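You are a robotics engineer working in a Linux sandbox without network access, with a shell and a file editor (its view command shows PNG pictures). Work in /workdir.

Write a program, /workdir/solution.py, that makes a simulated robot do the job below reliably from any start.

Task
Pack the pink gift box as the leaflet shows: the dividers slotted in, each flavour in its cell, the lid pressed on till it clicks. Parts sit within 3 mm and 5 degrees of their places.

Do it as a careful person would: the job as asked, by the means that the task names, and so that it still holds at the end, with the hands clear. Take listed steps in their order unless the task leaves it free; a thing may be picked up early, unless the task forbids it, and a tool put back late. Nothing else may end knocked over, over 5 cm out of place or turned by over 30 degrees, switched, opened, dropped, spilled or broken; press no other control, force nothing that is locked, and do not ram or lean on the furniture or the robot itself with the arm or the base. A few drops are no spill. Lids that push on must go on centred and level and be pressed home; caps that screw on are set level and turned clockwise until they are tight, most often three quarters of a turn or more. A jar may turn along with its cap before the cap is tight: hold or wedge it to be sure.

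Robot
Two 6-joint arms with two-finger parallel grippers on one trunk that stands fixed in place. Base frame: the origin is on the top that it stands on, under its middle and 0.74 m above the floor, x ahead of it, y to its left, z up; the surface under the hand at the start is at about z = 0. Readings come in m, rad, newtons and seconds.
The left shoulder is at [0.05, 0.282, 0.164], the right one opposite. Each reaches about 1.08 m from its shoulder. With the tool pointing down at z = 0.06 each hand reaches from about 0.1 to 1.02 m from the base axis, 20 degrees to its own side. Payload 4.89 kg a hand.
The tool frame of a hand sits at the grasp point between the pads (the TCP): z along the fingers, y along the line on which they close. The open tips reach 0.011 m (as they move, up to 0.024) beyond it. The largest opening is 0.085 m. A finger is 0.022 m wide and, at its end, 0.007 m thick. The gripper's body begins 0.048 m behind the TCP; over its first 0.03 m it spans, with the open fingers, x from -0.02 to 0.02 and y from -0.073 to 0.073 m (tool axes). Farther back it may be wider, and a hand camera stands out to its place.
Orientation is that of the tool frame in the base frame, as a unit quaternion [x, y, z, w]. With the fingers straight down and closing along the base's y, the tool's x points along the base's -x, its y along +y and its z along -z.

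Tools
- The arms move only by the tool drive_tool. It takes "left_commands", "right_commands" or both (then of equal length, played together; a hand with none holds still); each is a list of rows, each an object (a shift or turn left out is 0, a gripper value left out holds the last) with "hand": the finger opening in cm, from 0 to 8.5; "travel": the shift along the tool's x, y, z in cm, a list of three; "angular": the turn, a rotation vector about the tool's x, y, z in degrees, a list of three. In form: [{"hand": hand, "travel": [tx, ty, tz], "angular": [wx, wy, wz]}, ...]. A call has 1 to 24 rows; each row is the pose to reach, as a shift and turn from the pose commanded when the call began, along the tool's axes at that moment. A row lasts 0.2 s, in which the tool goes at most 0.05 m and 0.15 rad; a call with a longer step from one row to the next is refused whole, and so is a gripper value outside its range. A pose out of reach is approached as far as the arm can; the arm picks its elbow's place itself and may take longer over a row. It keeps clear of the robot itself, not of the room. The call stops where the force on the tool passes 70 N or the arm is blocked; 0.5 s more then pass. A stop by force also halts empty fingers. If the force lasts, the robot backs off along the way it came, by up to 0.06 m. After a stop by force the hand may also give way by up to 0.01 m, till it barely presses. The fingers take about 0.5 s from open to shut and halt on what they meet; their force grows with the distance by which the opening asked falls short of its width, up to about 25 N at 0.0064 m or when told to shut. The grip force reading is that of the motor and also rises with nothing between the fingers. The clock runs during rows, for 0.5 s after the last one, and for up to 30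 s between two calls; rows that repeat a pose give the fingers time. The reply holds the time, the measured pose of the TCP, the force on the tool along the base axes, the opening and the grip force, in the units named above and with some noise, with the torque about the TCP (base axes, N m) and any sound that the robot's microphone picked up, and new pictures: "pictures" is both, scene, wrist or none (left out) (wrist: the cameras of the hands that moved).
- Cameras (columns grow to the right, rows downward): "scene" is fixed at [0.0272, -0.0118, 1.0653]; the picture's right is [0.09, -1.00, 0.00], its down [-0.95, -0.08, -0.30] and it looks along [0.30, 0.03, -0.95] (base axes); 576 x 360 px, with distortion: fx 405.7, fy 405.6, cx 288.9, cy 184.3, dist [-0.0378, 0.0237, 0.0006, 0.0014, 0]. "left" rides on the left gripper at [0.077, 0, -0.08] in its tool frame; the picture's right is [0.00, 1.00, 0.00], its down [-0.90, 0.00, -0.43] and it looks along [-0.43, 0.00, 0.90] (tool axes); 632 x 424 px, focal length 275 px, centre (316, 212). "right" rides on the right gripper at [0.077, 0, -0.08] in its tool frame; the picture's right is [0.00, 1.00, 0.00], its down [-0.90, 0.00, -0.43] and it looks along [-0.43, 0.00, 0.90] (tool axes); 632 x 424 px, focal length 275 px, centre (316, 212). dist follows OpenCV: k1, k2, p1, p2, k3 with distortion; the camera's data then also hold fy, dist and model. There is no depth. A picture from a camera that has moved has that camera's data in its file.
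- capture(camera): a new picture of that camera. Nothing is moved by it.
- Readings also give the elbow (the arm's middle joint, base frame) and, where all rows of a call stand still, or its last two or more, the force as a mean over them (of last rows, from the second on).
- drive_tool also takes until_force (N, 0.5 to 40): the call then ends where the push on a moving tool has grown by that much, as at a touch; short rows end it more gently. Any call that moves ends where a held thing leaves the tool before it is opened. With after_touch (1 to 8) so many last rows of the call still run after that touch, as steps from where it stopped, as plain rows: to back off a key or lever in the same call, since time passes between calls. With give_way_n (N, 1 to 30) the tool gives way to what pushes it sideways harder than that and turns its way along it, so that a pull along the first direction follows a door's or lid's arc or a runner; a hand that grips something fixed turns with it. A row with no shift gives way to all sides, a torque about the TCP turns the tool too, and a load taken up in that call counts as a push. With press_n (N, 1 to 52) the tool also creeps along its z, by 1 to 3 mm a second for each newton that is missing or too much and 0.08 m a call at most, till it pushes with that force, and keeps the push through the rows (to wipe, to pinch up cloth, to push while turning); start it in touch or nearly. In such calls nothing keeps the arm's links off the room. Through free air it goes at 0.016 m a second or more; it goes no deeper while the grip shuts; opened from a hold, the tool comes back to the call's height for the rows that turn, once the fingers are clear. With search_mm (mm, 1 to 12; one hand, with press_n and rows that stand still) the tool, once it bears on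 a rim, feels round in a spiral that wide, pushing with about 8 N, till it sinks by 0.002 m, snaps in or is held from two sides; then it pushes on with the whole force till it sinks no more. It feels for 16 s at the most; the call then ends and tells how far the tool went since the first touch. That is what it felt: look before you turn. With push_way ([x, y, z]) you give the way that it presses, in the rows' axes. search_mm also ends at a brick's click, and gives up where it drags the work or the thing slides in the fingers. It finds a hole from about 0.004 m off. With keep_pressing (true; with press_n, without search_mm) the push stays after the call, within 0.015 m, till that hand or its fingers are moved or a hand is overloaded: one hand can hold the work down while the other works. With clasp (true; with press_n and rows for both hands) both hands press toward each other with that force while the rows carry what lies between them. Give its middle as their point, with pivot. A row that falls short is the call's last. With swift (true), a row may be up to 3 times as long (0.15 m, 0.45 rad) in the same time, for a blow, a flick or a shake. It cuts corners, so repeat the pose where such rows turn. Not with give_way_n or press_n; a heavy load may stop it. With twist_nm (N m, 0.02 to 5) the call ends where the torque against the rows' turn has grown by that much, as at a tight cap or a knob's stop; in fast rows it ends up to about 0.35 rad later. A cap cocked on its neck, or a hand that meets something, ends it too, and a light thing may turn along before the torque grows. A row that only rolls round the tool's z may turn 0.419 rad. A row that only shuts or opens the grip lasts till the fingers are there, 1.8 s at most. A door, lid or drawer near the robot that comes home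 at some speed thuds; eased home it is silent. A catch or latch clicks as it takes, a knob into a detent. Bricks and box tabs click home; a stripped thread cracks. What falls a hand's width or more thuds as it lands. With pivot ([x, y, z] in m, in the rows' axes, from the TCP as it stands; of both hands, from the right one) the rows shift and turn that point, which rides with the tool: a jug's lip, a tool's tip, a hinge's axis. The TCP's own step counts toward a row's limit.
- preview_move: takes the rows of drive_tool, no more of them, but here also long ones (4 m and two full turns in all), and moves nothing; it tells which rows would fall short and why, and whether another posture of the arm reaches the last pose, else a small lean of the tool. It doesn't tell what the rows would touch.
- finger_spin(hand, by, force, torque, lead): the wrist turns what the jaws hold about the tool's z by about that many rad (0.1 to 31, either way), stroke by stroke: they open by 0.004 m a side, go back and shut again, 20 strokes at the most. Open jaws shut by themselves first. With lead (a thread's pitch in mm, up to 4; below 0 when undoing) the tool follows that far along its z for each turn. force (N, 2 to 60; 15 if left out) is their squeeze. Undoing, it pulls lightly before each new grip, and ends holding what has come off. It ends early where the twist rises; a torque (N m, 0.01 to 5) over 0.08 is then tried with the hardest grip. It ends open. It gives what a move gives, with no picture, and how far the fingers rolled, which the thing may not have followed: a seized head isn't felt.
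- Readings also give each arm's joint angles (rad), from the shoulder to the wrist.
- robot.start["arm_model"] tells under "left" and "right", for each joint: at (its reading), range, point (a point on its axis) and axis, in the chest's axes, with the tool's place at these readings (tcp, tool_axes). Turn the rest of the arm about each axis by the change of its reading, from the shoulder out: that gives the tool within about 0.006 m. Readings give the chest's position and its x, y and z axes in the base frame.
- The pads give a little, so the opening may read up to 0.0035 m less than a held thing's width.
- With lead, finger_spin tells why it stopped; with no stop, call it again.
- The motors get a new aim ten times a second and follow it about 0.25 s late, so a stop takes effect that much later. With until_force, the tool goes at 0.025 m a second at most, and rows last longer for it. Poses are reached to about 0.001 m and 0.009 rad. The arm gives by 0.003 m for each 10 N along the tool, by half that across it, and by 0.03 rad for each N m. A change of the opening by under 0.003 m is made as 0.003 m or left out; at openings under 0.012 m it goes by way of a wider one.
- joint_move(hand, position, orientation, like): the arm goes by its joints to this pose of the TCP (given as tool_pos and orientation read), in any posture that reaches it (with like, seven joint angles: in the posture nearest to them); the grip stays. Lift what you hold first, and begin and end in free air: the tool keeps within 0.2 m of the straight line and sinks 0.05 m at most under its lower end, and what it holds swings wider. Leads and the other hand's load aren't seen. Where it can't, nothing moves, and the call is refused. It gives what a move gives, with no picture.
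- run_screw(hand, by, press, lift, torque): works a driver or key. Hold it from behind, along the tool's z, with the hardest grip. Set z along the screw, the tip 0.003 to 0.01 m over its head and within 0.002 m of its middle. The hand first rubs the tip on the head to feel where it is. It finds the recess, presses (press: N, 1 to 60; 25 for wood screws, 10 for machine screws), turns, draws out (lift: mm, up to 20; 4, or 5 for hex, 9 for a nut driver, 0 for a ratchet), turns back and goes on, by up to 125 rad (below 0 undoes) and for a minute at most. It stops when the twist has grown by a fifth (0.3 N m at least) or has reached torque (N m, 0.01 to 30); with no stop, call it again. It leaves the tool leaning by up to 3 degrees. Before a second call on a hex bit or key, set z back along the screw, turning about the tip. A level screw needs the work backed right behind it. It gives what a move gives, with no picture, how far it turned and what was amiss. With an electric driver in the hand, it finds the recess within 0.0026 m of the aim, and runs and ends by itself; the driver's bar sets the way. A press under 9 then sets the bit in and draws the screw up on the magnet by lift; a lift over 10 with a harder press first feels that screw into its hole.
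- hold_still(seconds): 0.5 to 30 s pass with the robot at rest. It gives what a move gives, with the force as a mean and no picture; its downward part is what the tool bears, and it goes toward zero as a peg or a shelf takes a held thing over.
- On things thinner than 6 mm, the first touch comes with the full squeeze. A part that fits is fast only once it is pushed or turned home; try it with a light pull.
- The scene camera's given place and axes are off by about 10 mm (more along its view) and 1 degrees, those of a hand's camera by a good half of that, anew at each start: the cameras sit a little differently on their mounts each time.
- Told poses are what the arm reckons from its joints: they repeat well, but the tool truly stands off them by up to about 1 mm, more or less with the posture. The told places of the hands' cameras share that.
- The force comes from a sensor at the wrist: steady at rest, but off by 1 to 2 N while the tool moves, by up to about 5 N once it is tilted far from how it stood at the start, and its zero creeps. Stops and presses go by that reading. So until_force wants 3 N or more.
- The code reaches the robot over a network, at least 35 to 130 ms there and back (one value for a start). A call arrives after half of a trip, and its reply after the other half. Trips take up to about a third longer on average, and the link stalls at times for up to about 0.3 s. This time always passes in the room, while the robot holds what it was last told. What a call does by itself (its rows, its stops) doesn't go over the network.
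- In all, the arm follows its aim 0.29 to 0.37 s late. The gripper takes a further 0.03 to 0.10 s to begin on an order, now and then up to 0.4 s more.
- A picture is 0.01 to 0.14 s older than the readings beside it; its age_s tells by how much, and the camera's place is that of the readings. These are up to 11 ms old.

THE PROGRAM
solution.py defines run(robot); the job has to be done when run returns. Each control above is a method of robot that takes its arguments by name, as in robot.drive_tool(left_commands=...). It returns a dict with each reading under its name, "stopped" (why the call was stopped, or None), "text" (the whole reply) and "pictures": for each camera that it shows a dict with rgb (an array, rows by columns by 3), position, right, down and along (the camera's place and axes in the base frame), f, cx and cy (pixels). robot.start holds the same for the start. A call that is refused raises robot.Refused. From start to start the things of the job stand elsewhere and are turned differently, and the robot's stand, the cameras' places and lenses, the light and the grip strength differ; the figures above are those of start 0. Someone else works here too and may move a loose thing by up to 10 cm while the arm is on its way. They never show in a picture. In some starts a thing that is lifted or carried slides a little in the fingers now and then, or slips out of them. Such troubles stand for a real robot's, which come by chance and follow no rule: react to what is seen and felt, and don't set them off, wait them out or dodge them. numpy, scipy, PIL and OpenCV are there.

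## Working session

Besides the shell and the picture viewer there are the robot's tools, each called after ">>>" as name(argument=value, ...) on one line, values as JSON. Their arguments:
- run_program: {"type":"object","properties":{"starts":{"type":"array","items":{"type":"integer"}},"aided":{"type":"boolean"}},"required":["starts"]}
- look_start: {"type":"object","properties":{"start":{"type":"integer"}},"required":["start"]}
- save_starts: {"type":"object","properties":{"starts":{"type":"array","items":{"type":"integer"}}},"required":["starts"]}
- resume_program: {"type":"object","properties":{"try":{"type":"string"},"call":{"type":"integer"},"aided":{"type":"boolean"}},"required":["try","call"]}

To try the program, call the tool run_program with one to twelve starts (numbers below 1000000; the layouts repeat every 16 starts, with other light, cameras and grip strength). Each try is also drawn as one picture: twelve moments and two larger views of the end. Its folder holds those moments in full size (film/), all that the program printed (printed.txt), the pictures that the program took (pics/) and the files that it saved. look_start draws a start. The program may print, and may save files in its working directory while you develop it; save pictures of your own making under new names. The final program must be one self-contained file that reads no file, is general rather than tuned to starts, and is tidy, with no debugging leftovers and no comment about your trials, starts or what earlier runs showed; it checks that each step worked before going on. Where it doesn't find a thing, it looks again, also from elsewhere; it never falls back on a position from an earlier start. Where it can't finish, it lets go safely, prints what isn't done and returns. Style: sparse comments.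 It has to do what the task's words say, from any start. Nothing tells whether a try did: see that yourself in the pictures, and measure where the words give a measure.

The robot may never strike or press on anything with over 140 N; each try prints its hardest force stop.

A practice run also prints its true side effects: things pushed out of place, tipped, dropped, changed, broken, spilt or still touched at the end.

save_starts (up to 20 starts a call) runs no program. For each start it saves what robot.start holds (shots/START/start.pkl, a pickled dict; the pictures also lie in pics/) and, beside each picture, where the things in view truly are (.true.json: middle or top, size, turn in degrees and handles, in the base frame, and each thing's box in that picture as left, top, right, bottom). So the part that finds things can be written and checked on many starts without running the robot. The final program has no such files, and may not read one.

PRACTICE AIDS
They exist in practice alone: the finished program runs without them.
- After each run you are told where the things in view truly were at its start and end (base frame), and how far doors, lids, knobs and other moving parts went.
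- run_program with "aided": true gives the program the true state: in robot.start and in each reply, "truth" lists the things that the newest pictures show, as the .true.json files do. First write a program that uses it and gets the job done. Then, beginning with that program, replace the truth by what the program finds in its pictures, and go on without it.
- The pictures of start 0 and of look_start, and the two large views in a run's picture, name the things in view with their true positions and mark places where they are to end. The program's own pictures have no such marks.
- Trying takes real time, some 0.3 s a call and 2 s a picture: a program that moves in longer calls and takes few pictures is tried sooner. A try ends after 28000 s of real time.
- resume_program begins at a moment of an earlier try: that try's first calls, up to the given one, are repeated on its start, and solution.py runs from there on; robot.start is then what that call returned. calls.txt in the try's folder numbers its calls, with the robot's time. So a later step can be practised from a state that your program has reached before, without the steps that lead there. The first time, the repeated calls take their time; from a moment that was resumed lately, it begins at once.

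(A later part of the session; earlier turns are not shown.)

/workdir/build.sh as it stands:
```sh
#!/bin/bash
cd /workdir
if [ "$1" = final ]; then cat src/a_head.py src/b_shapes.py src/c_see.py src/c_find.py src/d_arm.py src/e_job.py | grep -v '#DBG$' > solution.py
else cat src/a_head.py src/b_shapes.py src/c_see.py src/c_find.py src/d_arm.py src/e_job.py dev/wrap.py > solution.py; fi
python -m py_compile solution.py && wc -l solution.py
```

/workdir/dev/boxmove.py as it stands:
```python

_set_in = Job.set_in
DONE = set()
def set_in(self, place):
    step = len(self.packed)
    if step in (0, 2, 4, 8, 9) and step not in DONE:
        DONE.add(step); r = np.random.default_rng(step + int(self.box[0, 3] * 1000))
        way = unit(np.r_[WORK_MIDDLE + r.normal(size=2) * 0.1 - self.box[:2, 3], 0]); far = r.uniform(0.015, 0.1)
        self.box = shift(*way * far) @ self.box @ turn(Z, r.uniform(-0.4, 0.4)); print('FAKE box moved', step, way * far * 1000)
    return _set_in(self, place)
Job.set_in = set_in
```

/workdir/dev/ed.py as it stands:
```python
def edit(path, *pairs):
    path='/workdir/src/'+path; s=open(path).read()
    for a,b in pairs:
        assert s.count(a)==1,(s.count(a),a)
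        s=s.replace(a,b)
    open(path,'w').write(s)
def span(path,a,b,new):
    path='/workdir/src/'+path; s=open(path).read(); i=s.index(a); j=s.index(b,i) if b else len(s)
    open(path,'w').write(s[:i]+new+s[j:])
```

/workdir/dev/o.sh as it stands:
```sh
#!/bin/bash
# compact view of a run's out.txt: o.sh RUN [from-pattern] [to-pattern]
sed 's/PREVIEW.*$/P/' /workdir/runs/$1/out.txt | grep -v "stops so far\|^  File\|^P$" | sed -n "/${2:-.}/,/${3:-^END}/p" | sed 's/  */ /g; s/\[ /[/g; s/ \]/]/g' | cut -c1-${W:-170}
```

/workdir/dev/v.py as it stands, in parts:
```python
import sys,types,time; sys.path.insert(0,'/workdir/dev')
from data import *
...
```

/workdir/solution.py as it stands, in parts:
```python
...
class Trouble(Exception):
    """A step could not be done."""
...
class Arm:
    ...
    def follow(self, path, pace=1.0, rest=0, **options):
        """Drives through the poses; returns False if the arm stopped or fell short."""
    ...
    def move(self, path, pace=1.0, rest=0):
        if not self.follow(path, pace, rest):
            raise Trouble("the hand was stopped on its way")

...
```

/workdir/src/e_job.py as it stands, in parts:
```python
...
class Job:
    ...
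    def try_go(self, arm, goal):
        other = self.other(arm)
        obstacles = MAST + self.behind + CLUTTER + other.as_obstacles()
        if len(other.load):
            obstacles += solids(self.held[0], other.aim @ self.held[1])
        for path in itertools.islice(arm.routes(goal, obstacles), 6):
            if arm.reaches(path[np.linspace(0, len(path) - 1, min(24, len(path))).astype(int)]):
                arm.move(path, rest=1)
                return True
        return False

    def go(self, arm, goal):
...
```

```bash
cd /workdir && W=200 dev/o.sh 025_start60 '\[23\/' '\[30\/' | grep -v "^noted" | head -20; echo; W=200 dev/o.sh 025_start62 '\[24\/' '\[34\/' | grep -v "^noted" | head -24; sed -n 105,122p runs/025_start60/calls.txt
```

```text
[23/90] held 1.0 [-0.06 -0.03 0.23] [-0. 0. -0.05]
box 0.98 [-0.02 -0.16] -0.04
 in 2.0 [0.23 -0.4 2.4] [0.04 0.07 0.02] [-0.02 -0.76 1.08] False
[24/103] [25/106] box 0.98 [-0.06 0.15] 0.15
seated teal 1.06 [0.6 -0.38 0.02] [0.01 -0.03 0.04]
== white
plan white right 0.9 0.0 0.0318 [76.73 -166.98 0.3]
[26/111] STOP None ["row 2 (row 2: the arm would meet the robot's body; short by 0.003 m and 0.0 rad)"]
white: the hand was stopped on its way
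plan white right 0.9 0.0 0.0318 [214.95 78.71 1.21]
[27/117] [28/120] close 0.87 [0.19 -0.21 -0.16] [0.49 -1.15 -0.19] [215.12 78.93 1.03]
gripped 0.0101 33.4 [0.34 -0.27 -0.28]
[29/129] held 0.98 [-0.33 -0.98 -0.57] [-0. -0. -0.03]
box 1.0 [0.29 -0.43] 0.03
[30/131] held 1.0 [-0.12 -0.1 0.45] [-0. 0.02 -0.08]

[22/88] [23/91] [24/94] sought box 0.9935891789516066 [0.34 -0.04]
plan teal right 0.9 0.1 0.062 [144.99 -90.93 5.54]
[25/99] [26/102] close 0.72 [1.21 0.7 1.42] [-8.41 0.21 1.27] [146.3 -89.61 6.23]
STOP stopped in row 2 (right hand): the held thing left the tool; the commanded pose is now the measured one []
gripped 0.0 25.9 [-1.82 0. 8.27]
missed [-0.73 -0.37 0.24] [-1.18 -0.55 -5.88]
teal: the fingers did not get it
plan teal right 0.9 0.1 0.048 [146.3 -89.61 6.23]
[27/114] [28/117] close 0.71 [3.65 -3.44 21.84] [8.51 2.99 -2.35] [167.97 -83.92 5.89]
plan teal right 0.9 0.1 0.062 [167.97 -83.92 5.89]
[29/122] [30/125] close 0.76 [-4.11 -0.44 -2.22] [-2.82 -0.19 -0.16] [166.35 -88.31 5.54]
gripped 0.0403 31.8 [-0.52 0. 0.37]
[31/131] held 0.87 [-0.39 -2.02 -0.77] [0.09 0.51 0.71]
[32/138] [33/141] handover [0.28 0.14 0.17] 0.0 0.93 [-0.17 2.38 -0.09] [1.56 -0.46 0.52]
gripped 0.0099 32.6 [-1.96 -0.34 -1.61]
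[34/154] held 0.81 [-0.55 -0.21 -0.49] [0. -0.01 0.16]
105 158.8 s drive_tool
106 158.9 s capture
107 161.1 s drive_tool
108 161.2 s preview_move
109 165.9 s drive_tool
110 165.9 s preview_move
111 166.0 s capture
112 166.2 s preview_move
113 167.3 s drive_tool
114 168.1 s preview_move
115 170.6 s drive_tool
116 170.6 s preview_move
117 170.7 s capture
118 170.9 s preview_move
119 172.3 s drive_tool
120 172.4 s capture
121 178.9 s drive_tool
122 183.2 s drive_tool
```

```bash
cd /workdir && cat > /tmp/e.py <<'EOF'
import sys; sys.path.insert(0,'/workdir/dev')
from ed import *
edit('e_job.py',('''                arm.move(path, rest=1)
                return True
        return False
''','''                arrived = arm.follow(path, rest=1)
                if arm.reply["stopped"]:
                    raise Trouble("the hand was stopped on its way")
                return arrived
        return False
'''))
EOF
python /tmp/e.py && ./build.sh final && cp solution.py final_v2.py && grep -n "#" solution.py && grep -n "print(" solution.py && awk 'length>135' solution.py | wc -l
```

```text
1636 solution.py
77:# ---------------------------------------------------------------- the parts
173:# The leaflet's steps, each with the part's place in the box's frame.
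183:# ---------------------------------------------------------------- seeing
398:# ---------------------------------------------------------------- finding
650:# ---------------------------------------------------------------- arms
905:# ---------------------------------------------------------------- grips
907:# How deep the fingers take a part from above, and how far from its middle they may.
968:# ---------------------------------------------------------------- the job
971:# Room left for whatever stands on the table: low things in the work area, tall ones to its sides.
978:# Small shifts (x, y, yaw) to try when a part stands on the edge of its slot.
1009:    # ---- moving
1059:    # ---- looking
1241:    # ---- picking
1423:    # ---- setting down
1478:    # ---- setting in
1146:                print(f"{arm.side} camera: {trouble}")
1603:                print(f"{kind}: {trouble}")
1632:        print(f"Stopped, as {trouble}. Not packed: {', '.join(left)}.")
1636:        print(f"The arms are not parked: {trouble}.")
4
```

>>> run_program(starts=[64,65,66,67,68,69,70,71,72,73,74,75])

```text
start 64: the program ran to its end; ended at 633 s after 460 calls; force stops 0; side effects: none; picture: runs/026_start64/film.png
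truly, at the start (base frame, m): pink gift box middle [0.387, 0.015, 0.023], turned -106.0 degrees; short teal divider middle [0.17, -0.327, 0.02], turned 115.0 degrees; long white divider middle [0.275, -0.245, 0.028], turned -90.0 degrees; long white divider middle [0.144, -0.017, 0.02], turned -38.0 degrees; pandan filled cracker middle [0.295, 0.279, 0.039], turned -84.0 degrees; vanilla filled cracker middle [0.352, 0.285, 0.039], turned -84.0 degrees; chocolate filled cracker middle [0.237, 0.274, 0.039], turned -84.0 degrees; pandan filled cracker middle [0.304, 0.184, 0.039], turned -84.0 degrees; vanilla filled cracker middle [0.362, 0.189, 0.039], turned -84.0 degrees; chocolate filled cracker middle [0.246, 0.178, 0.039], turned -84.0 degrees; clear gift box lid middle [0.459, -0.288, 0.032], turned 65.0 degrees; gift box leaflet middle [0.61, 0.053, 0.133], turned -91.0 degrees; cracker rack middle [0.299, 0.231, 0.012], turned -84.0 degrees
truly, at the end (base frame, m): pink gift box middle [0.387, 0.014, 0.023], turned -106.0 degrees; short teal divider middle [0.387, 0.014, 0.024], turned 164.0 degrees; long white divider middle [0.405, 0.008, 0.024], turned -106.0 degrees; long white divider middle [0.369, 0.019, 0.024], turned 74.0 degrees; pandan filled cracker middle [0.362, 0.061, 0.035], turned -106.0 degrees; vanilla filled cracker middle [0.433, 0.041, 0.035], turned -105.0 degrees; chocolate filled cracker middle [0.412, -0.033, 0.035], turned -106.0 degrees; pandan filled cracker middle [0.377, -0.023, 0.035], turned -106.0 degrees; vanilla filled cracker middle [0.341, -0.013, 0.035], turned -106.0 degrees; chocolate filled cracker middle [0.398, 0.05, 0.035], turned -106.0 degrees; clear gift box lid middle [0.387, 0.014, 0.066], turned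 74.0 degrees; snack box tuck flap middle [0.379, -0.74, 0.248], turned to 0.0 degrees (shut 90.0, open 0.0); snack box left lid wing middle [0.379, -0.615, 0.146], turned to 0.0 degrees (shut 90.0, open 0.0); snack box lid middle [0.379, -0.74, 0.143], turned to 0.0 degrees (shut 90.0, open 0.0); snack box right lid wing middle [0.379, -0.865, 0.146], turned to 0.0 degrees (shut 90.0, open 0.0); snack box left wall top middle [0.305, -0.636, 0.071], turned to 90.0 degrees (shut 90.0, open 0.0)
truly, parts that move: snack box left lid wing turns from 90 (shut) to 0 (open) degrees: 0 at the start, 0 to 0 on the way, 0 at the end; snack box lid turns from 90 (shut) to 0 (open) degrees: 0 at the start, 0 to 0 on the way, 0 at the end; snack box right lid wing turns from 90 (shut) to 0 (open) degrees: 0 at the start, 0 to 0 on the way, 0 at the end; snack box left wall top turns from 90 (shut) to 0 (open) degrees: 90 at the start, 90 to 90 on the way, 90 at the end; snack box back wall turns from 90 (shut) to 0 (open) degrees: 90 at the start, 90 to 90 on the way, 90 at the end; snack box tuck flap turns from 90 (shut) to 0 (open) degrees: 0 at the start, 0 to 0 on the way, 0 at the end
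teal: the fingers did not get it

start 65: the program ran to its end; ended at 824 s after 596 calls; force stops 0; side effects: none; picture: runs/026_start65/film.png
truly, at the start (base frame, m): pink gift box middle [0.358, 0.017, 0.023], turned 128.0 degrees; short teal divider middle [0.149, -0.32, 0.005], turned -1.0 degrees; pandan filled cracker middle [0.348, 0.293, 0.039], turned -97.0 degrees; vanilla filled cracker middle [0.405, 0.285, 0.039], turned -97.0 degrees; chocolate filled cracker middle [0.29, 0.3, 0.039], turned -97.0 degrees; pandan filled cracker middle [0.336, 0.197, 0.039], turned -97.0 degrees; vanilla filled cracker middle [0.393, 0.19, 0.039], turned -97.0 degrees; chocolate filled cracker middle [0.278, 0.205, 0.039], turned -97.0 degrees; clear gift box lid middle [0.402, -0.205, 0.032], turned -99.0 degrees; gift box leaflet middle [0.617, 0.014, 0.133], turned -89.0 degrees; cracker rack middle [0.342, 0.245, 0.012], turned -97.0 degrees
truly, at the end (base frame, m): pink gift box middle [0.355, 0.015, 0.023], turned 129.0 degrees; short teal divider middle [0.355, 0.015, 0.024], turned 39.0 degrees; long white divider middle [0.369, 0.026, 0.024], turned -51.0 degrees; vanilla filled cracker middle [0.36, 0.067, 0.035], turned -51.0 degrees; chocolate filled cracker middle [0.407, 0.009, 0.035], turned -51.0 degrees; clear gift box lid middle [0.355, 0.015, 0.066], turned -51.0 degrees; snack box tuck flap middle [0.379, -0.69, 0.248], turned to 0.0 degrees (shut 90.0, open 0.0); snack box left lid wing middle [0.379, -0.565, 0.146], turned to 0.0 degrees (shut 90.0, open 0.0); snack box left wall top middle [0.305, -0.586, 0.071], turned to 90.0 degrees (shut 90.0, open 0.0); snack box back wall middle [0.379, -0.69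, 0.036], turned to 90.0 degrees (shut 90.0, open 0.0); snack box right wall top middle [0.305, -0.794, 0.071], turned to 90.0 degrees (shut 90.0, open 0.0); snack box left inner wall middle [0.305, -0.589, 0.037], turned to 90.0 degrees (shut 90.0, open 0.0); snack box left outer wall middle [0.305, -0.584, 0.036], turned to 89.6 degrees (shut 90.0, open 0.0); snack box right inner wall middle [0.305, -0.791, 0.037], turned to 90.0 degrees (shut 90.0, open 0.0); snack box front wall middle [0.231, -0.69, 0.036], turned to 90.0 degrees (shut 90.0, open 0.0); snack box middle [0.305, -0.69, 0.001], turned -90.0 degrees
truly, parts that move: snack box left lid wing turns from 90 (shut) to 0 (open) degrees: 0 at the start, 0 to 0 on the way, 0 at the end; snack box left wall top turns from 90 (shut) to 0 (open) degrees: 90 at the start, 90 to 90 on the way, 90 at the end; snack box tuck flap turns from 90 (shut) to 0 (open) degrees: 0 at the start, 0 to 0 on the way, 0 at the end; snack box back wall turns from 90 (shut) to 0 (open) degrees: 90 at the start, 90 to 90 on the way, 90 at the end; snack box right wall top turns from 90 (shut) to 0 (open) degrees: 90 at the start, 90 to 90 on the way, 90 at the end; snack box left inner wall turns from 90 (shut) to 0 (open) degrees: 90 at the start, 90 to 90 on the way, 90 at the end; snack box left outer wall turns from 90 (shut) to 0 (open) degrees: 89.6 at the start, 89.6 to 89.6 on the way, 89.6 at the end; snack box right inner wall turns from 90 (shut) to 0 (open) degrees: 90 at the start, 90 to 90 on the way, 90 at the end
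chocolate: it slipped out of the fingers
lid: it slipped out of the fingers

start 66: the program ran to its end; ended at 725 s after 505 calls; force stops 0; side effects: none; picture: runs/026_start66/film.png
truly, at the start (base frame, m): pink gift box middle [0.265, -0.103, 0.023], turned 69.0 degrees; short teal divider middle [0.106, -0.19, 0.02], turned 165.0 degrees; long white divider middle [0.419, -0.198, 0.02], turned -64.0 degrees; long white divider middle [0.297, -0.33, 0.028], turned -95.0 degrees; pandan filled cracker middle [0.392, 0.161, 0.039], turned -98.0 degrees; vanilla filled cracker middle [0.45, 0.153, 0.039], turned -98.0 degrees; chocolate filled cracker middle [0.335, 0.168, 0.039], turned -98.0 degrees; pandan filled cracker middle [0.38, 0.065, 0.039], turned -98.0 degrees; vanilla filled cracker middle [0.437, 0.058, 0.039], turned -98.0 degrees; chocolate filled cracker middle [0.322, 0.073, 0.039], turned -98.0 degrees; clear gift box lid middle [0.495, -0.411, 0.032], turned 16.0 degrees; gift box leaflet middle [0.619, -0.098, 0.133], turned -89.0 degrees; cracker rack middle [0.386, 0.113, 0.012], turned -98.0 degrees; drink middle [0.395, -0.565, 0.02], turned -90.0 degrees
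truly, at the end (base frame, m): pink gift box middle [0.266, -0.102, 0.023], turned 69.0 degrees; short teal divider middle [0.266, -0.102, 0.024], turned 159.0 degrees; long white divider middle [0.283, -0.109, 0.024], turned -111.0 degrees; long white divider middle [0.249, -0.095, 0.024], turned -111.0 degrees; pandan filled cracker middle [0.245, -0.052, 0.035], turned -111.0 degrees; vanilla filled cracker middle [0.218, -0.124, 0.035], turned -111.0 degrees; chocolate filled cracker middle [0.28, -0.066, 0.035], turned -111.0 degrees; pandan filled cracker middle [0.252, -0.137, 0.035], turned -111.0 degrees; vanilla filled cracker middle [0.314, -0.079, 0.035], turned -111.0 degrees; chocolate filled cracker middle [0.286, -0.151, 0.035], turned -111.0 degrees; clear gift box lid middle [0.266, -0.102, 0.066], turned 69.0 degrees; snack box tuck flap middle [0.379, -0.84, 0.248], turned to 0.0 degrees (shut 90.0, open 0.0); snack box left lid wing middle [0.379, -0.715, 0.146], turned to 0.0 degrees (shut 90.0, open 0.0); snack box lid middle [0.379, -0.84, 0.143], turned to 0.0 degrees (shut 90.0, open 0.0); snack box left wall top middle [0.305, -0.736, 0.071], turned to 90.0 degrees (shut 90.0, open 0.0); snack box right lid wing middle [0.379, -0.964, 0.146], turned to 0.0 degrees (shut 90.0, open 0.0)
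truly, parts that move: snack box left lid wing turns from 90 (shut) to 0 (open) degrees: 0 at the start, 0 to 0 on the way, 0 at the end; snack box tuck flap turns from 90 (shut) to 0 (open) degrees: 0 at the start, 0 to 0 on the way, 0 at the end; snack box lid turns from 90 (shut) to 0 (open) degrees: 0 at the start, 0 to 0 on the way, 0 at the end; snack box left wall top turns from 90 (shut) to 0 (open) degrees: 90 at the start, 90 to 90 on the way, 90 at the end; snack box right lid wing turns from 90 (shut) to 0 (open) degrees: 0 at the start, 0 to 0 on the way, 0 at the end
lid: the fingers did not get it
lid: it slipped out of the fingers

start 67: the program ran to its end; ended at 711 s after 499 calls; force stops 0; side effects: none; picture: runs/026_start67/film.png
truly, at the start (base frame, m): pink gift box middle [0.282, 0.068, 0.023], turned 5.0 degrees; short teal divider middle [0.364, -0.072, 0.02], turned 151.0 degrees; long white divider middle [0.095, 0.086, 0.02], turned -75.0 degrees; long white divider middle [0.043, -0.18, 0.02], turned -58.0 degrees; pandan filled cracker middle [0.295, 0.31, 0.039], turned -94.0 degrees; vanilla filled cracker middle [0.353, 0.306, 0.039], turned -94.0 degrees; chocolate filled cracker middle [0.237, 0.315, 0.039], turned -94.0 degrees; pandan filled cracker middle [0.288, 0.215, 0.039], turned -94.0 degrees; vanilla filled cracker middle [0.346, 0.211, 0.039], turned -94.0 degrees; chocolate filled cracker middle [0.23, 0.219, 0.039], turned -94.0 degrees; clear gift box lid middle [0.452, -0.279, 0.032], turned -169.0 degrees; gift box leaflet middle [0.574, 0.03, 0.133], turned -90.0 degrees; cracker rack middle [0.291, 0.263, 0.012], turned -94.0 degrees
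truly, at the end (base frame, m): pink gift box middle [0.281, 0.071, 0.023], turned 5.0 degrees; short teal divider middle [0.281, 0.071, 0.024], turned 95.0 degrees; long white divider middle [0.279, 0.089, 0.024], turned 5.0 degrees; pandan filled cracker middle [0.243, 0.068, 0.035], turned -175.0 degrees; vanilla filled cracker middle [0.24, 0.105, 0.035], turned -175.0 degrees; chocolate filled cracker middle [0.247, 0.03, 0.035], turned -175.0 degrees; pandan filled cracker middle [0.316, 0.111, 0.035], turned -175.0 degrees; vanilla filled cracker middle [0.322, 0.038, 0.035], turned -175.0 degrees; chocolate filled cracker middle [0.319, 0.074, 0.035], turned -175.0 degrees; clear gift box lid middle [0.281, 0.071, 0.066], turned -175.0 degrees; snack box tuck flap middle [0.329, -0.69, 0.248], turned to 0.0 degrees (shut 90.0, open 0.0); snack box lid middle [0.329, -0.69, 0.143], turned to 0.0 degrees (shut 90.0, open 0.0); snack box left lid wing middle [0.329, -0.565, 0.146], turned to 0.0 degrees (shut 90.0, open 0.0); snack box right lid wing middle [0.329, -0.815, 0.146], turned to 0.0 degrees (shut 90.0, open 0.0); snack box back wall middle [0.329, -0.69, 0.036], turned to 90.0 degrees (shut 90.0, open 0.0); snack box left wall top middle [0.255, -0.586, 0.071], turned to 90.0 degrees (shut 90.0, open 0.0)
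truly, parts that move: snack box lid turns from 90 (shut) to 0 (open) degrees: 0 at the start, 0 to 0 on the way, 0 at the end; snack box left lid wing turns from 90 (shut) to 0 (open) degrees: 0 at the start, 0 to 0 on the way, 0 at the end; snack box back wall turns from 90 (shut) to 0 (open) degrees: 90 at the start, 90 to 90 on the way, 90 at the end; snack box left wall top turns from 90 (shut) to 0 (open) degrees: 90 at the start, 90 to 90 on the way, 90 at the end; snack box left outer wall turns from 90 (shut) to 0 (open) degrees: 89.6 at the start, 89.6 to 89.6 on the way, 89.6 at the end; snack box tuck flap turns from 90 (shut) to 0 (open) degrees: 0 at the start, 0 to 0 on the way, 0 at the end; snack box right lid wing turns from 90 (shut) to 0 (open) degrees: 0 at the start, 0 to 0 on the way, 0 at the end
lid: the fingers did not get it

start 68: the program ran to its end; ended at 751 s after 474 calls; force stops 0; side effects: none; picture: runs/026_start68/film.png
truly, at the start (base frame, m): pink gift box middle [0.179, -0.05, 0.023], turned 180.0 degrees; short teal divider middle [0.449, 0.003, 0.02], turned -42.0 degrees; long white divider middle [0.324, -0.063, 0.02], turned 59.0 degrees; pandan filled cracker middle [0.278, 0.228, 0.039], turned -56.0 degrees; vanilla filled cracker middle [0.326, 0.261, 0.039], turned -56.0 degrees; chocolate filled cracker middle [0.23, 0.196, 0.039], turned -56.0 degrees; pandan filled cracker middle [0.332, 0.149, 0.039], turned -56.0 degrees; vanilla filled cracker middle [0.38, 0.182, 0.039], turned -56.0 degrees; chocolate filled cracker middle [0.284, 0.116, 0.039], turned -56.0 degrees; clear gift box lid middle [0.419, -0.321, 0.032], turned 88.0 degrees; gift box leaflet middle [0.608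, -0.091, 0.133], turned -90.0 degrees; cracker rack middle [0.305, 0.189, 0.012], turned -56.0 degrees; drink middle [0.395, -0.515, 0.02], turned -90.0 degrees; divider rack middle [0.275, -0.295, 0.01], turned -90.0 degrees
truly, at the end (base frame, m): pink gift box middle [0.181, -0.05, 0.023], turned -180.0 degrees; short teal divider middle [0.181, -0.05, 0.024], turned -90.0 degrees; long white divider middle [0.18, -0.031, 0.024], turned 0.0 degrees; long white divider middle [0.181, -0.069, 0.024], turned 1.0 degrees; pandan filled cracker middle [0.219, -0.05, 0.035], turned -179.0 degrees; vanilla filled cracker middle [0.142, -0.013, 0.035], turned -179.0 degrees; chocolate filled cracker middle [0.219, -0.013, 0.035], turned -180.0 degrees; pandan filled cracker middle [0.143, -0.086, 0.035], turned -180.0 degrees; vanilla filled cracker middle [0.22, -0.086, 0.035], turned -179.0 degrees; chocolate filled cracker middle [0.143, -0.05, 0.035], turned -180.0 degrees; clear gift box lid middle [0.181, -0.05, 0.066], turned 1.0 degrees; snack box tuck flap middle [0.379, -0.79, 0.248], turned to 0.0 degrees (shut 90.0, open 0.0); snack box left lid wing middle [0.379, -0.665, 0.146], turned to 0.0 degrees (shut 90.0, open 0.0); snack box lid middle [0.379, -0.79, 0.143], turned to 0.0 degrees (shut 90.0, open 0.0); snack box right lid wing middle [0.379, -0.915, 0.146], turned to 0.0 degrees (shut 90.0, open 0.0); snack box left wall top middle [0.305, -0.686, 0.071], turned to 90.0 degrees (shut 90.0, open 0.0)
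truly, parts that move: snack box left lid wing turns from 90 (shut) to 0 (open) degrees: 0 at the start, 0 to 0 on the way, 0 at the end; snack box tuck flap turns from 90 (shut) to 0 (open) degrees: 0 at the start, 0 to 0 on the way, 0 at the end; snack box lid turns from 90 (shut) to 0 (open) degrees: 0 at the start, 0 to 0 on the way, 0 at the end; snack box right lid wing turns from 90 (shut) to 0 (open) degrees: 0 at the start, 0 to 0 on the way, 0 at the end; snack box left wall top turns from 90 (shut) to 0 (open) degrees: 90 at the start, 90 to 90 on the way, 90 at the end

start 69: the program ran to its end; ended at 822 s after 560 calls; force stops 0; side effects: none; picture: runs/026_start69/film.png
truly, at the start (base frame, m): pink gift box middle [0.41, 0.016, 0.023], turned 117.0 degrees; short teal divider middle [0.182, 0.037, 0.02], turned 27.0 degrees; long white divider middle [0.287, -0.235, 0.028], turned -95.0 degrees; long white divider middle [0.098, -0.095, 0.02], turned 103.0 degrees; pandan filled cracker middle [0.217, 0.284, 0.039], turned -97.0 degrees; vanilla filled cracker middle [0.274, 0.277, 0.039], turned -97.0 degrees; chocolate filled cracker middle [0.159, 0.291, 0.039], turned -97.0 degrees; pandan filled cracker middle [0.205, 0.189, 0.039], turned -97.0 degrees; vanilla filled cracker middle [0.263, 0.182, 0.039], turned -97.0 degrees; chocolate filled cracker middle [0.148, 0.196, 0.039], turned -97.0 degrees; clear gift box lid middle [0.436, -0.219, 0.032], turned -92.0 degrees; gift box leaflet middle [0.616, 0.068, 0.133], turned -90.0 degrees; divider rack middle [0.287, -0.235, 0.01], turned -95.0 degrees
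truly, at the end (base frame, m): pink gift box middle [0.301, -0.008, 0.023], turned 162.0 degrees; short teal divider middle [0.302, -0.008, 0.024], turned 72.0 degrees; long white divider middle [0.296, -0.025, 0.024], turned -18.0 degrees; long white divider middle [0.307, 0.01, 0.024], turned 162.0 degrees; pandan filled cracker middle [0.338, -0.019, 0.035], turned 162.0 degrees; vanilla filled cracker middle [0.276, 0.039, 0.035], turned 162.0 degrees; chocolate filled cracker middle [0.264, 0.004, 0.035], turned -32.0 degrees; pandan filled cracker middle [0.255, -0.031, 0.035], turned 163.0 degrees; vanilla filled cracker middle [0.327, -0.055, 0.035], turned 162.0 degrees; chocolate filled cracker middle [0.349, 0.016, 0.035], turned 162.0 degrees; clear gift box lid middle [0.301, -0.008, 0.066], turned 163.0 degrees; snack box tuck flap middle [0.379, -0.69, 0.248], turned to 0.0 degrees (shut 90.0, open 0.0); snack box lid middle [0.379, -0.69, 0.143], turned to 0.0 degrees (shut 90.0, open 0.0); snack box left lid wing middle [0.379, -0.565, 0.146], turned to 0.0 degrees (shut 90.0, open 0.0); snack box right lid wing middle [0.379, -0.814, 0.146], turned to 0.0 degrees (shut 90.0, open 0.0); snack box left wall top middle [0.305, -0.586, 0.071], turned to 90.0 degrees (shut 90.0, open 0.0)
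truly, parts that move: snack box left outer wall turns from 90 (shut) to 0 (open) degrees: 89.6 at the start, 89.6 to 89.6 on the way, 89.6 at the end; snack box left lid wing turns from 90 (shut) to 0 (open) degrees: 0 at the start, 0 to 0 on the way, 0 at the end; snack box tuck flap turns from 90 (shut) to 0 (open) degrees: 0 at the start, 0 to 0 on the way, 0 at the end; snack box lid turns from 90 (shut) to 0 (open) degrees: 0 at the start, 0 to 0 on the way, 0 at the end; snack box right lid wing turns from 90 (shut) to 0 (open) degrees: 0 at the start, 0 to 0 on the way, 0 at the end; snack box left wall top turns from 90 (shut) to 0 (open) degrees: 90 at the start, 90 to 90 on the way, 90 at the end
white: it cannot be set in with this grip
chocolate: it slipped out of the fingers

start 70: the program ran to its end; ended at 675 s after 469 calls; force stops 0; side effects: none; picture: runs/026_start70/film.png
truly, at the start (base frame, m): pink gift box middle [0.339, -0.036, 0.023], turned -7.0 degrees; short teal divider middle [0.121, -0.053, 0.02], turned -112.0 degrees; long white divider middle [0.378, -0.165, 0.02], turned 164.0 degrees; long white divider middle [0.13, -0.187, 0.02], turned 39.0 degrees; pandan filled cracker middle [0.26, 0.22, 0.039], turned -73.0 degrees; vanilla filled cracker middle [0.316, 0.237, 0.039], turned -73.0 degrees; chocolate filled cracker middle [0.205, 0.203, 0.039], turned -73.0 degrees; pandan filled cracker middle [0.288, 0.128, 0.039], turned -73.0 degrees; vanilla filled cracker middle [0.344, 0.145, 0.039], turned -73.0 degrees; chocolate filled cracker middle [0.233, 0.112, 0.039], turned -73.0 degrees; clear gift box lid middle [0.499, -0.345, 0.032], turned 100.0 degrees; gift box leaflet middle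 [0.584, -0.021, 0.133], turned -94.0 degrees; cracker rack middle [0.274, 0.174, 0.012], turned -73.0 degrees; drink middle [0.395, -0.515, 0.02], turned -90.0 degrees; divider rack middle [0.275, -0.295, 0.01], turned -90.0 degrees
truly, at the end (base frame, m): pink gift box middle [0.343, -0.037, 0.023], turned -7.0 degrees; short teal divider middle [0.343, -0.037, 0.024], turned -97.0 degrees; long white divider middle [0.345, -0.018, 0.024], turned 173.0 degrees; long white divider middle [0.341, -0.055, 0.024], turned -7.0 degrees; pandan filled cracker middle [0.301, -0.069, 0.035], turned 173.0 degrees; vanilla filled cracker middle [0.377, -0.078, 0.035], turned 173.0 degrees; chocolate filled cracker middle [0.305, -0.033, 0.035], turned 173.0 degrees; pandan filled cracker middle [0.381, -0.042, 0.035], turned 173.0 degrees; vanilla filled cracker middle [0.309, 0.005, 0.035], turned 173.0 degrees; chocolate filled cracker middle [0.385, -0.004, 0.035], turned 173.0 degrees; clear gift box lid middle [0.343, -0.037, 0.066], turned -7.0 degrees; snack box tuck flap middle [0.379, -0.79, 0.248], turned to 0.0 degrees (shut 90.0, open 0.0); snack box left lid wing middle [0.379, -0.665, 0.146], turned to 0.0 degrees (shut 90.0, open 0.0); snack box lid middle [0.379, -0.79, 0.143], turned to 0.0 degrees (shut 90.0, open 0.0); snack box right lid wing middle [0.379, -0.915, 0.146], turned to 0.0 degrees (shut 90.0, open 0.0); snack box left wall top middle [0.305, -0.686, 0.071], turned to 90.0 degrees (shut 90.0, open 0.0)
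truly, parts that move: snack box tuck flap turns from 90 (shut) to 0 (open) degrees: 0 at the start, 0 to 0 on the way, 0 at the end; snack box left lid wing turns from 90 (shut) to 0 (open) degrees: 0 at the start, 0 to 0 on the way, 0 at the end; snack box lid turns from 90 (shut) to 0 (open) degrees: 0 at the start, 0 to 0 on the way, 0 at the end; snack box right lid wing turns from 90 (shut) to 0 (open) degrees: 0 at the start, 0 to 0 on the way, 0 at the end; snack box back wall turns from 90 (shut) to 0 (open) degrees: 90 at the start, 90 to 90 on the way, 90 at the end; snack box left wall top turns from 90 (shut) to 0 (open) degrees: 90 at the start, 90 to 90 on the way, 90 at the end

start 71: the program ran to its end; ended at 683 s after 464 calls; force stops 0; side effects: none; picture: runs/026_start71/film.png
truly, at the start (base frame, m): pink gift box middle [0.202, -0.082, 0.023], turned -62.0 degrees; short teal divider middle [0.091, -0.252, 0.02], turned -146.0 degrees; long white divider middle [0.389, -0.147, 0.02], turned -165.0 degrees; long white divider middle [0.334, -0.299, 0.028], turned -92.0 degrees; pandan filled cracker middle [0.286, 0.233, 0.039], turned -64.0 degrees; vanilla filled cracker middle [0.338, 0.259, 0.039], turned -64.0 degrees; chocolate filled cracker middle [0.234, 0.208, 0.039], turned -64.0 degrees; pandan filled cracker middle [0.329, 0.147, 0.039], turned -64.0 degrees; vanilla filled cracker middle [0.381, 0.173, 0.039], turned -64.0 degrees; chocolate filled cracker middle [0.277, 0.122, 0.039], turned -64.0 degrees; clear gift box lid middle [0.435, -0.295, 0.032], turned -90.0 degrees; gift box leaflet middle [0.61, -0.058, 0.133], turned -90.0 degrees; cracker rack middle [0.307, 0.19, 0.012], turned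 -64.0 degrees; divider rack middle [0.294, -0.297, 0.01], turned -92.0 degrees; drink middle [0.395, -0.515, 0.02], turned -90.0 degrees
truly, at the end (base frame, m): pink gift box middle [0.202, -0.082, 0.023], turned -63.0 degrees; short teal divider middle [0.202, -0.083, 0.024], turned -153.0 degrees; long white divider middle [0.219, -0.074, 0.024], turned 117.0 degrees; long white divider middle [0.186, -0.091, 0.024], turned 117.0 degrees; pandan filled cracker middle [0.151, -0.065, 0.035], turned 117.0 degrees; vanilla filled cracker middle [0.217, -0.031, 0.035], turned -63.0 degrees; chocolate filled cracker middle [0.184, -0.048, 0.035], turned 117.0 degrees; pandan filled cracker middle [0.22, -0.117, 0.035], turned 117.0 degrees; vanilla filled cracker middle [0.186, -0.133, 0.035], turned 117.0 degrees; chocolate filled cracker middle [0.253, -0.1, 0.035], turned 117.0 degrees; clear gift box lid middle [0.202, -0.082, 0.066], turned 117.0 degrees; snack box tuck flap middle [0.379, -0.79, 0.248], turned to 0.0 degrees (shut 90.0, open 0.0); snack box left lid wing middle [0.379, -0.665, 0.146], turned to 0.0 degrees (shut 90.0, open 0.0); snack box lid middle [0.379, -0.79, 0.143], turned to 0.0 degrees (shut 90.0, open 0.0); snack box right lid wing middle [0.379, -0.915, 0.146], turned to 0.0 degrees (shut 90.0, open 0.0); snack box left wall top middle [0.305, -0.686, 0.071], turned to 90.0 degrees (shut 90.0, open 0.0)
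truly, parts that move: snack box left lid wing turns from 90 (shut) to 0 (open) degrees: 0 at the start, 0 to 0 on the way, 0 at the end; snack box tuck flap turns from 90 (shut) to 0 (open) degrees: 0 at the start, 0 to 0 on the way, 0 at the end; snack box lid turns from 90 (shut) to 0 (open) degrees: 0 at the start, 0 to 0 on the way, 0 at the end; snack box right lid wing turns from 90 (shut) to 0 (open) degrees: 0 at the start, 0 to 0 on the way, 0 at the end; snack box left wall top turns from 90 (shut) to 0 (open) degrees: 90 at the start, 90 to 90 on the way, 90 at the end

start 72: the program ran to its end; ended at 715 s after 503 calls; force stops 0; side effects: none; picture: runs/026_start72/film.png
truly, at the start (base frame, m): pink gift box middle [0.416, 0.01, 0.023], turned -8.0 degrees; short teal divider middle [0.191, 0.035, 0.02], turned -65.0 degrees; long white divider middle [0.28, -0.03, 0.02], turned -78.0 degrees; long white divider middle [0.194, -0.121, 0.025], turned -77.0 degrees; pandan filled cracker middle [0.236, 0.276, 0.039], turned -67.0 degrees; vanilla filled cracker middle [0.29, 0.299, 0.039], turned -67.0 degrees; chocolate filled cracker middle [0.183, 0.254, 0.039], turned -67.0 degrees; pandan filled cracker middle [0.274, 0.188, 0.039], turned -67.0 degrees; vanilla filled cracker middle [0.327, 0.211, 0.039], turned -67.0 degrees; chocolate filled cracker middle [0.22, 0.165, 0.039], turned -67.0 degrees; clear gift box lid middle [0.43, -0.27, 0.032], turned -83.0 degrees; gift box leaflet middle [0.624, -0.02, 0.133], turned -90.0 degrees; cracker rack middle [0.255, 0.232, 0.012], turned -67.0 degrees
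truly, at the end (base frame, m): pink gift box middle [0.419, 0.012, 0.023], turned -7.0 degrees; short teal divider middle [0.419, 0.012, 0.024], turned -97.0 degrees; long white divider middle [0.416, -0.006, 0.024], turned -7.0 degrees; long white divider middle [0.42, 0.03, 0.024], turned 173.0 degrees; pandan filled cracker middle [0.376, -0.02, 0.035], turned -7.0 degrees; vanilla filled cracker middle [0.385, 0.053, 0.035], turned -6.0 degrees; chocolate filled cracker middle [0.381, 0.017, 0.035], turned -7.0 degrees; pandan filled cracker middle [0.457, 0.007, 0.035], turned -7.0 degrees; vanilla filled cracker middle [0.452, -0.03, 0.035], turned -7.0 degrees; chocolate filled cracker middle [0.461, 0.044, 0.035], turned -7.0 degrees; clear gift box lid middle [0.419, 0.012, 0.066], turned -7.0 degrees; snack box tuck flap middle [0.379, -0.74, 0.248], turned to 0.0 degrees (shut 90.0, open 0.0); snack box left lid wing middle [0.379, -0.615, 0.146], turned to 0.0 degrees (shut 90.0, open 0.0); snack box lid middle [0.379, -0.74, 0.143], turned to 0.0 degrees (shut 90.0, open 0.0); snack box right lid wing middle [0.379, -0.865, 0.146], turned to 0.0 degrees (shut 90.0, open 0.0); snack box left wall top middle [0.305, -0.636, 0.071], turned to 90.0 degrees (shut 90.0, open 0.0)
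truly, parts that move: snack box tuck flap turns from 90 (shut) to 0 (open) degrees: 0 at the start, 0 to 0 on the way, 0 at the end; snack box left lid wing turns from 90 (shut) to 0 (open) degrees: 0 at the start, 0 to 0 on the way, 0 at the end; snack box lid turns from 90 (shut) to 0 (open) degrees: 0 at the start, 0 to 0 on the way, 0 at the end; snack box right lid wing turns from 90 (shut) to 0 (open) degrees: 0 at the start, 0 to 0 on the way, 0 at the end; snack box left wall top turns from 90 (shut) to 0 (open) degrees: 90 at the start, 90 to 90 on the way, 90 at the end

start 73: the program ran to its end; ended at 643 s after 442 calls; force stops 0; side effects: none; picture: runs/026_start73/film.png
truly, at the start (base frame, m): pink gift box middle [0.244, -0.001, 0.023], turned 54.0 degrees; short teal divider middle [0.129, -0.25, 0.02], turned 144.0 degrees; long white divider middle [0.302, -0.145, 0.02], turned 167.0 degrees; long white divider middle [0.437, -0.127, 0.02], turned -59.0 degrees; pandan filled cracker middle [0.242, 0.271, 0.039], turned -86.0 degrees; vanilla filled cracker middle [0.3, 0.275, 0.039], turned -86.0 degrees; chocolate filled cracker middle [0.184, 0.267, 0.039], turned -86.0 degrees; pandan filled cracker middle [0.249, 0.175, 0.039], turned -86.0 degrees; vanilla filled cracker middle [0.307, 0.179, 0.039], turned -86.0 degrees; chocolate filled cracker middle [0.191, 0.171, 0.039], turned -86.0 degrees; clear gift box lid middle [0.519, -0.323, 0.032], turned -2.0 degrees; gift box leaflet middle [0.601, 0.011, 0.133], turned -89.0 degrees; cracker rack middle [0.245, 0.223, 0.012], turned -86.0 degrees
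truly, at the end (base frame, m): pink gift box middle [0.245, -0.001, 0.023], turned 54.0 degrees; short teal divider middle [0.245, -0.001, 0.024], turned 144.0 degrees; long white divider middle [0.23, 0.01, 0.024], turned -126.0 degrees; long white divider middle [0.259, -0.011, 0.024], turned -126.0 degrees; pandan filled cracker middle [0.237, 0.052, 0.035], turned -126.0 degrees; vanilla filled cracker middle [0.297, 0.009, 0.035], turned -126.0 degrees; pandan filled cracker middle [0.221, -0.031, 0.035], turned -126.0 degrees; vanilla filled cracker middle [0.192, -0.01, 0.035], turned -126.0 degrees; chocolate filled cracker middle [0.252, -0.054, 0.035], turned -126.0 degrees; clear gift box lid middle [0.245, -0.001, 0.066], turned 54.0 degrees; snack box tuck flap middle [0.379, -0.74, 0.248], turned to 0.0 degrees (shut 90.0, open 0.0); snack box left lid wing middle [0.379, -0.615, 0.146], turned to 0.0 degrees (shut 90.0, open 0.0); snack box lid middle [0.379, -0.74, 0.143], turned to 0.0 degrees (shut 90.0, open 0.0); snack box right lid wing middle [0.379, -0.865, 0.146], turned to 0.0 degrees (shut 90.0, open 0.0); snack box left wall top middle [0.305, -0.636, 0.071], turned to 90.0 degrees (shut 90.0, open 0.0); snack box left outer wall middle [0.305, -0.634, 0.036], turned to 89.6 degrees (shut 90.0, open 0.0)
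truly, parts that move: snack box tuck flap turns from 90 (shut) to 0 (open) degrees: 0 at the start, 0 to 0 on the way, 0 at the end; snack box left lid wing turns from 90 (shut) to 0 (open) degrees: 0 at the start, 0 to 0 on the way, 0 at the end; snack box lid turns from 90 (shut) to 0 (open) degrees: 0 at the start, 0 to 0 on the way, 0 at the end; snack box right lid wing turns from 90 (shut) to 0 (open) degrees: 0 at the start, 0 to 0 on the way, 0 at the end; snack box left wall top turns from 90 (shut) to 0 (open) degrees: 90 at the start, 90 to 90 on the way, 90 at the end; snack box left outer wall turns from 90 (shut) to 0 (open) degrees: 89.6 at the start, 89.6 to 89.6 on the way, 89.6 at the end

start 74: the program ran to its end; ended at 622 s after 436 calls; force stops 0; side effects: none; picture: runs/026_start74/film.png
truly, at the start (base frame, m): pink gift box middle [0.119, 0.159, 0.023], turned 109.0 degrees; short teal divider middle [0.107, -0.051, 0.02], turned -142.0 degrees; long white divider middle [0.303, 0.15, 0.02], turned 157.0 degrees; long white divider middle [0.434, 0.147, 0.02], turned -117.0 degrees; pandan filled cracker middle [0.411, 0.424, 0.039], turned -96.0 degrees; vanilla filled cracker middle [0.469, 0.418, 0.039], turned -96.0 degrees; chocolate filled cracker middle [0.354, 0.431, 0.039], turned -96.0 degrees; pandan filled cracker middle [0.401, 0.329, 0.039], turned -96.0 degrees; vanilla filled cracker middle [0.458, 0.323, 0.039], turned -96.0 degrees; chocolate filled cracker middle [0.343, 0.335, 0.039], turned -96.0 degrees; clear gift box lid middle [0.426, -0.045, 0.032], turned 93.0 degrees; cracker rack middle [0.406, 0.377, 0.012], turned -96.0 degrees; divider rack middle [0.275, -0.045, 0.01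], turned -90.0 degrees; gift box leaflet middle [0.614, 0.174, 0.133], turned -90.0 degrees; drink middle [0.395, -0.265, 0.02], turned -90.0 degrees; doughnut middle [0.265, -0.27, 0.011], turned -90.0 degrees
truly, at the end (base frame, m): pink gift box middle [0.12, 0.158, 0.023], turned 109.0 degrees; short teal divider middle [0.12, 0.158, 0.024], turned -161.0 degrees; long white divider middle [0.102, 0.151, 0.024], turned 109.0 degrees; long white divider middle [0.137, 0.164, 0.024], turned -71.0 degrees; pandan filled cracker middle [0.073, 0.182, 0.035], turned -71.0 degrees; vanilla filled cracker middle [0.143, 0.206, 0.035], turned -71.0 degrees; chocolate filled cracker middle [0.108, 0.194, 0.035], turned -71.0 degrees; pandan filled cracker middle [0.132, 0.122, 0.035], turned -71.0 degrees; vanilla filled cracker middle [0.097, 0.111, 0.035], turned -71.0 degrees; chocolate filled cracker middle [0.167, 0.134, 0.035], turned -71.0 degrees; clear gift box lid middle [0.12, 0.158, 0.066], turned 109.0 degrees; snack box tuck flap middle [0.379, -0.54, 0.248], turned to 0.0 degrees (shut 90.0, open 0.0); snack box right lid wing middle [0.379, -0.665, 0.146], turned to 0.0 degrees (shut 90.0, open 0.0); snack box lid middle [0.379, -0.54, 0.143], turned to 0.0 degrees (shut 90.0, open 0.0); snack box right wall top middle [0.305, -0.644, 0.071], turned to 90.0 degrees (shut 90.0, open 0.0); snack box left lid wing middle [0.379, -0.415, 0.146], turned to 0.0 degrees (shut 90.0, open 0.0)
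truly, parts that move: snack box right inner wall turns from 90 (shut) to 0 (open) degrees: 90 at the start, 90 to 90 on the way, 90 at the end; snack box left lid wing turns from 90 (shut) to 0 (open) degrees: 0 at the start, 0 to 0 on the way, 0 at the end; snack box back wall turns from 90 (shut) to 0 (open) degrees: 90 at the start, 90 to 90 on the way, 90 at the end; snack box left outer wall turns from 90 (shut) to 0 (open) degrees: 89.6 at the start, 89.6 to 89.6 on the way, 89.6 at the end; snack box tuck flap turns from 90 (shut) to 0 (open) degrees: 0 at the start, 0 to 0 on the way, 0 at the end; snack box lid turns from 90 (shut) to 0 (open) degrees: 0 at the start, 0 to 0 on the way, 0 at the end; snack box left wall top turns from 90 (shut) to 0 (open) degrees: 90 at the start, 90 to 90 on the way, 90 at the end; snack box front wall turns from 90 (shut) to 0 (open) degrees: 90 at the start, 90 to 90 on the way, 90 at the end

start 75: the program ran to its end; ended at 783 s after 518 calls; force stops 0; side effects: none; picture: runs/026_start75/film.png
truly, at the start (base frame, m): pink gift box middle [0.369, 0.019, 0.023], turned 173.0 degrees; short teal divider middle [0.193, -0.057, 0.02], turned 83.0 degrees; long white divider middle [0.425, -0.124, 0.02], turned 157.0 degrees; pandan filled cracker middle [0.299, 0.281, 0.039], turned -69.0 degrees; vanilla filled cracker middle [0.353, 0.301, 0.039], turned -69.0 degrees; chocolate filled cracker middle [0.245, 0.26, 0.039], turned -69.0 degrees; pandan filled cracker middle [0.333, 0.191, 0.039], turned -69.0 degrees; vanilla filled cracker middle [0.387, 0.211, 0.039], turned -69.0 degrees; chocolate filled cracker middle [0.279, 0.17, 0.039], turned -69.0 degrees; clear gift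 box lid middle [0.512, -0.34, 0.032], turned -11.0 degrees; gift box leaflet middle [0.62, -0.033, 0.133], turned -89.0 degrees; cracker rack middle [0.316, 0.236, 0.012], turned -69.0 degrees; divider rack middle [0.275, -0.245, 0.01], turned -90.0 degrees; drink middle [0.395, -0.465, 0.02], turned -90.0 degrees
truly, at the end (base frame, m): pink gift box middle [0.37, 0.02, 0.023], turned 173.0 degrees; short teal divider middle [0.369, 0.02, 0.024], turned 83.0 degrees; long white divider middle [0.368, 0.002, 0.024], turned 173.0 degrees; long white divider middle [0.371, 0.039, 0.024], turned 174.0 degrees; pandan filled cracker middle [0.407, 0.016, 0.035], turned -6.0 degrees; chocolate filled cracker middle [0.331, 0.025, 0.035], turned -7.0 degrees; pandan filled cracker middle [0.328, -0.012, 0.035], turned -6.0 degrees; vanilla filled cracker middle [0.403, -0.021, 0.035], turned -6.0 degrees; chocolate filled cracker middle [0.411, 0.053, 0.035], turned -6.0 degrees; clear gift box lid middle [0.37, 0.02, 0.066], turned -6.0 degrees; snack box tuck flap middle [0.379, -0.74, 0.248], turned to 0.0 degrees (shut 90.0, open 0.0); snack box left lid wing middle [0.379, -0.615, 0.146], turned to 0.0 degrees (shut 90.0, open 0.0); snack box lid middle [0.379, -0.74, 0.143], turned to 0.0 degrees (shut 90.0, open 0.0); snack box left wall top middle [0.305, -0.636, 0.071], turned to 90.0 degrees (shut 90.0, open 0.0); snack box left outer wall middle [0.305, -0.634, 0.036], turned to 89.6 degrees (shut 90.0, open 0.0); snack box right wall top middle [0.305, -0.844, 0.071], turned to 90.0 degrees (shut 90.0, open 0.0)
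truly, parts that move: snack box tuck flap turns from 90 (shut) to 0 (open) degrees: 0 at the start, 0 to 0 on the way, 0 at the end; snack box left lid wing turns from 90 (shut) to 0 (open) degrees: 0 at the start, 0 to 0 on the way, 0 at the end; snack box lid turns from 90 (shut) to 0 (open) degrees: 0 at the start, 0 to 0 on the way, 0 at the end; snack box left wall top turns from 90 (shut) to 0 (open) degrees: 90 at the start, 90 to 90 on the way, 90 at the end; snack box left outer wall turns from 90 (shut) to 0 (open) degrees: 89.6 at the start, 89.6 to 89.6 on the way, 89.6 at the end; snack box right wall top turns from 90 (shut) to 0 (open) degrees: 90 at the start, 90 to 90 on the way, 90 at the end
teal: it slipped out of the fingers
pandan: it slipped out of the fingers
```

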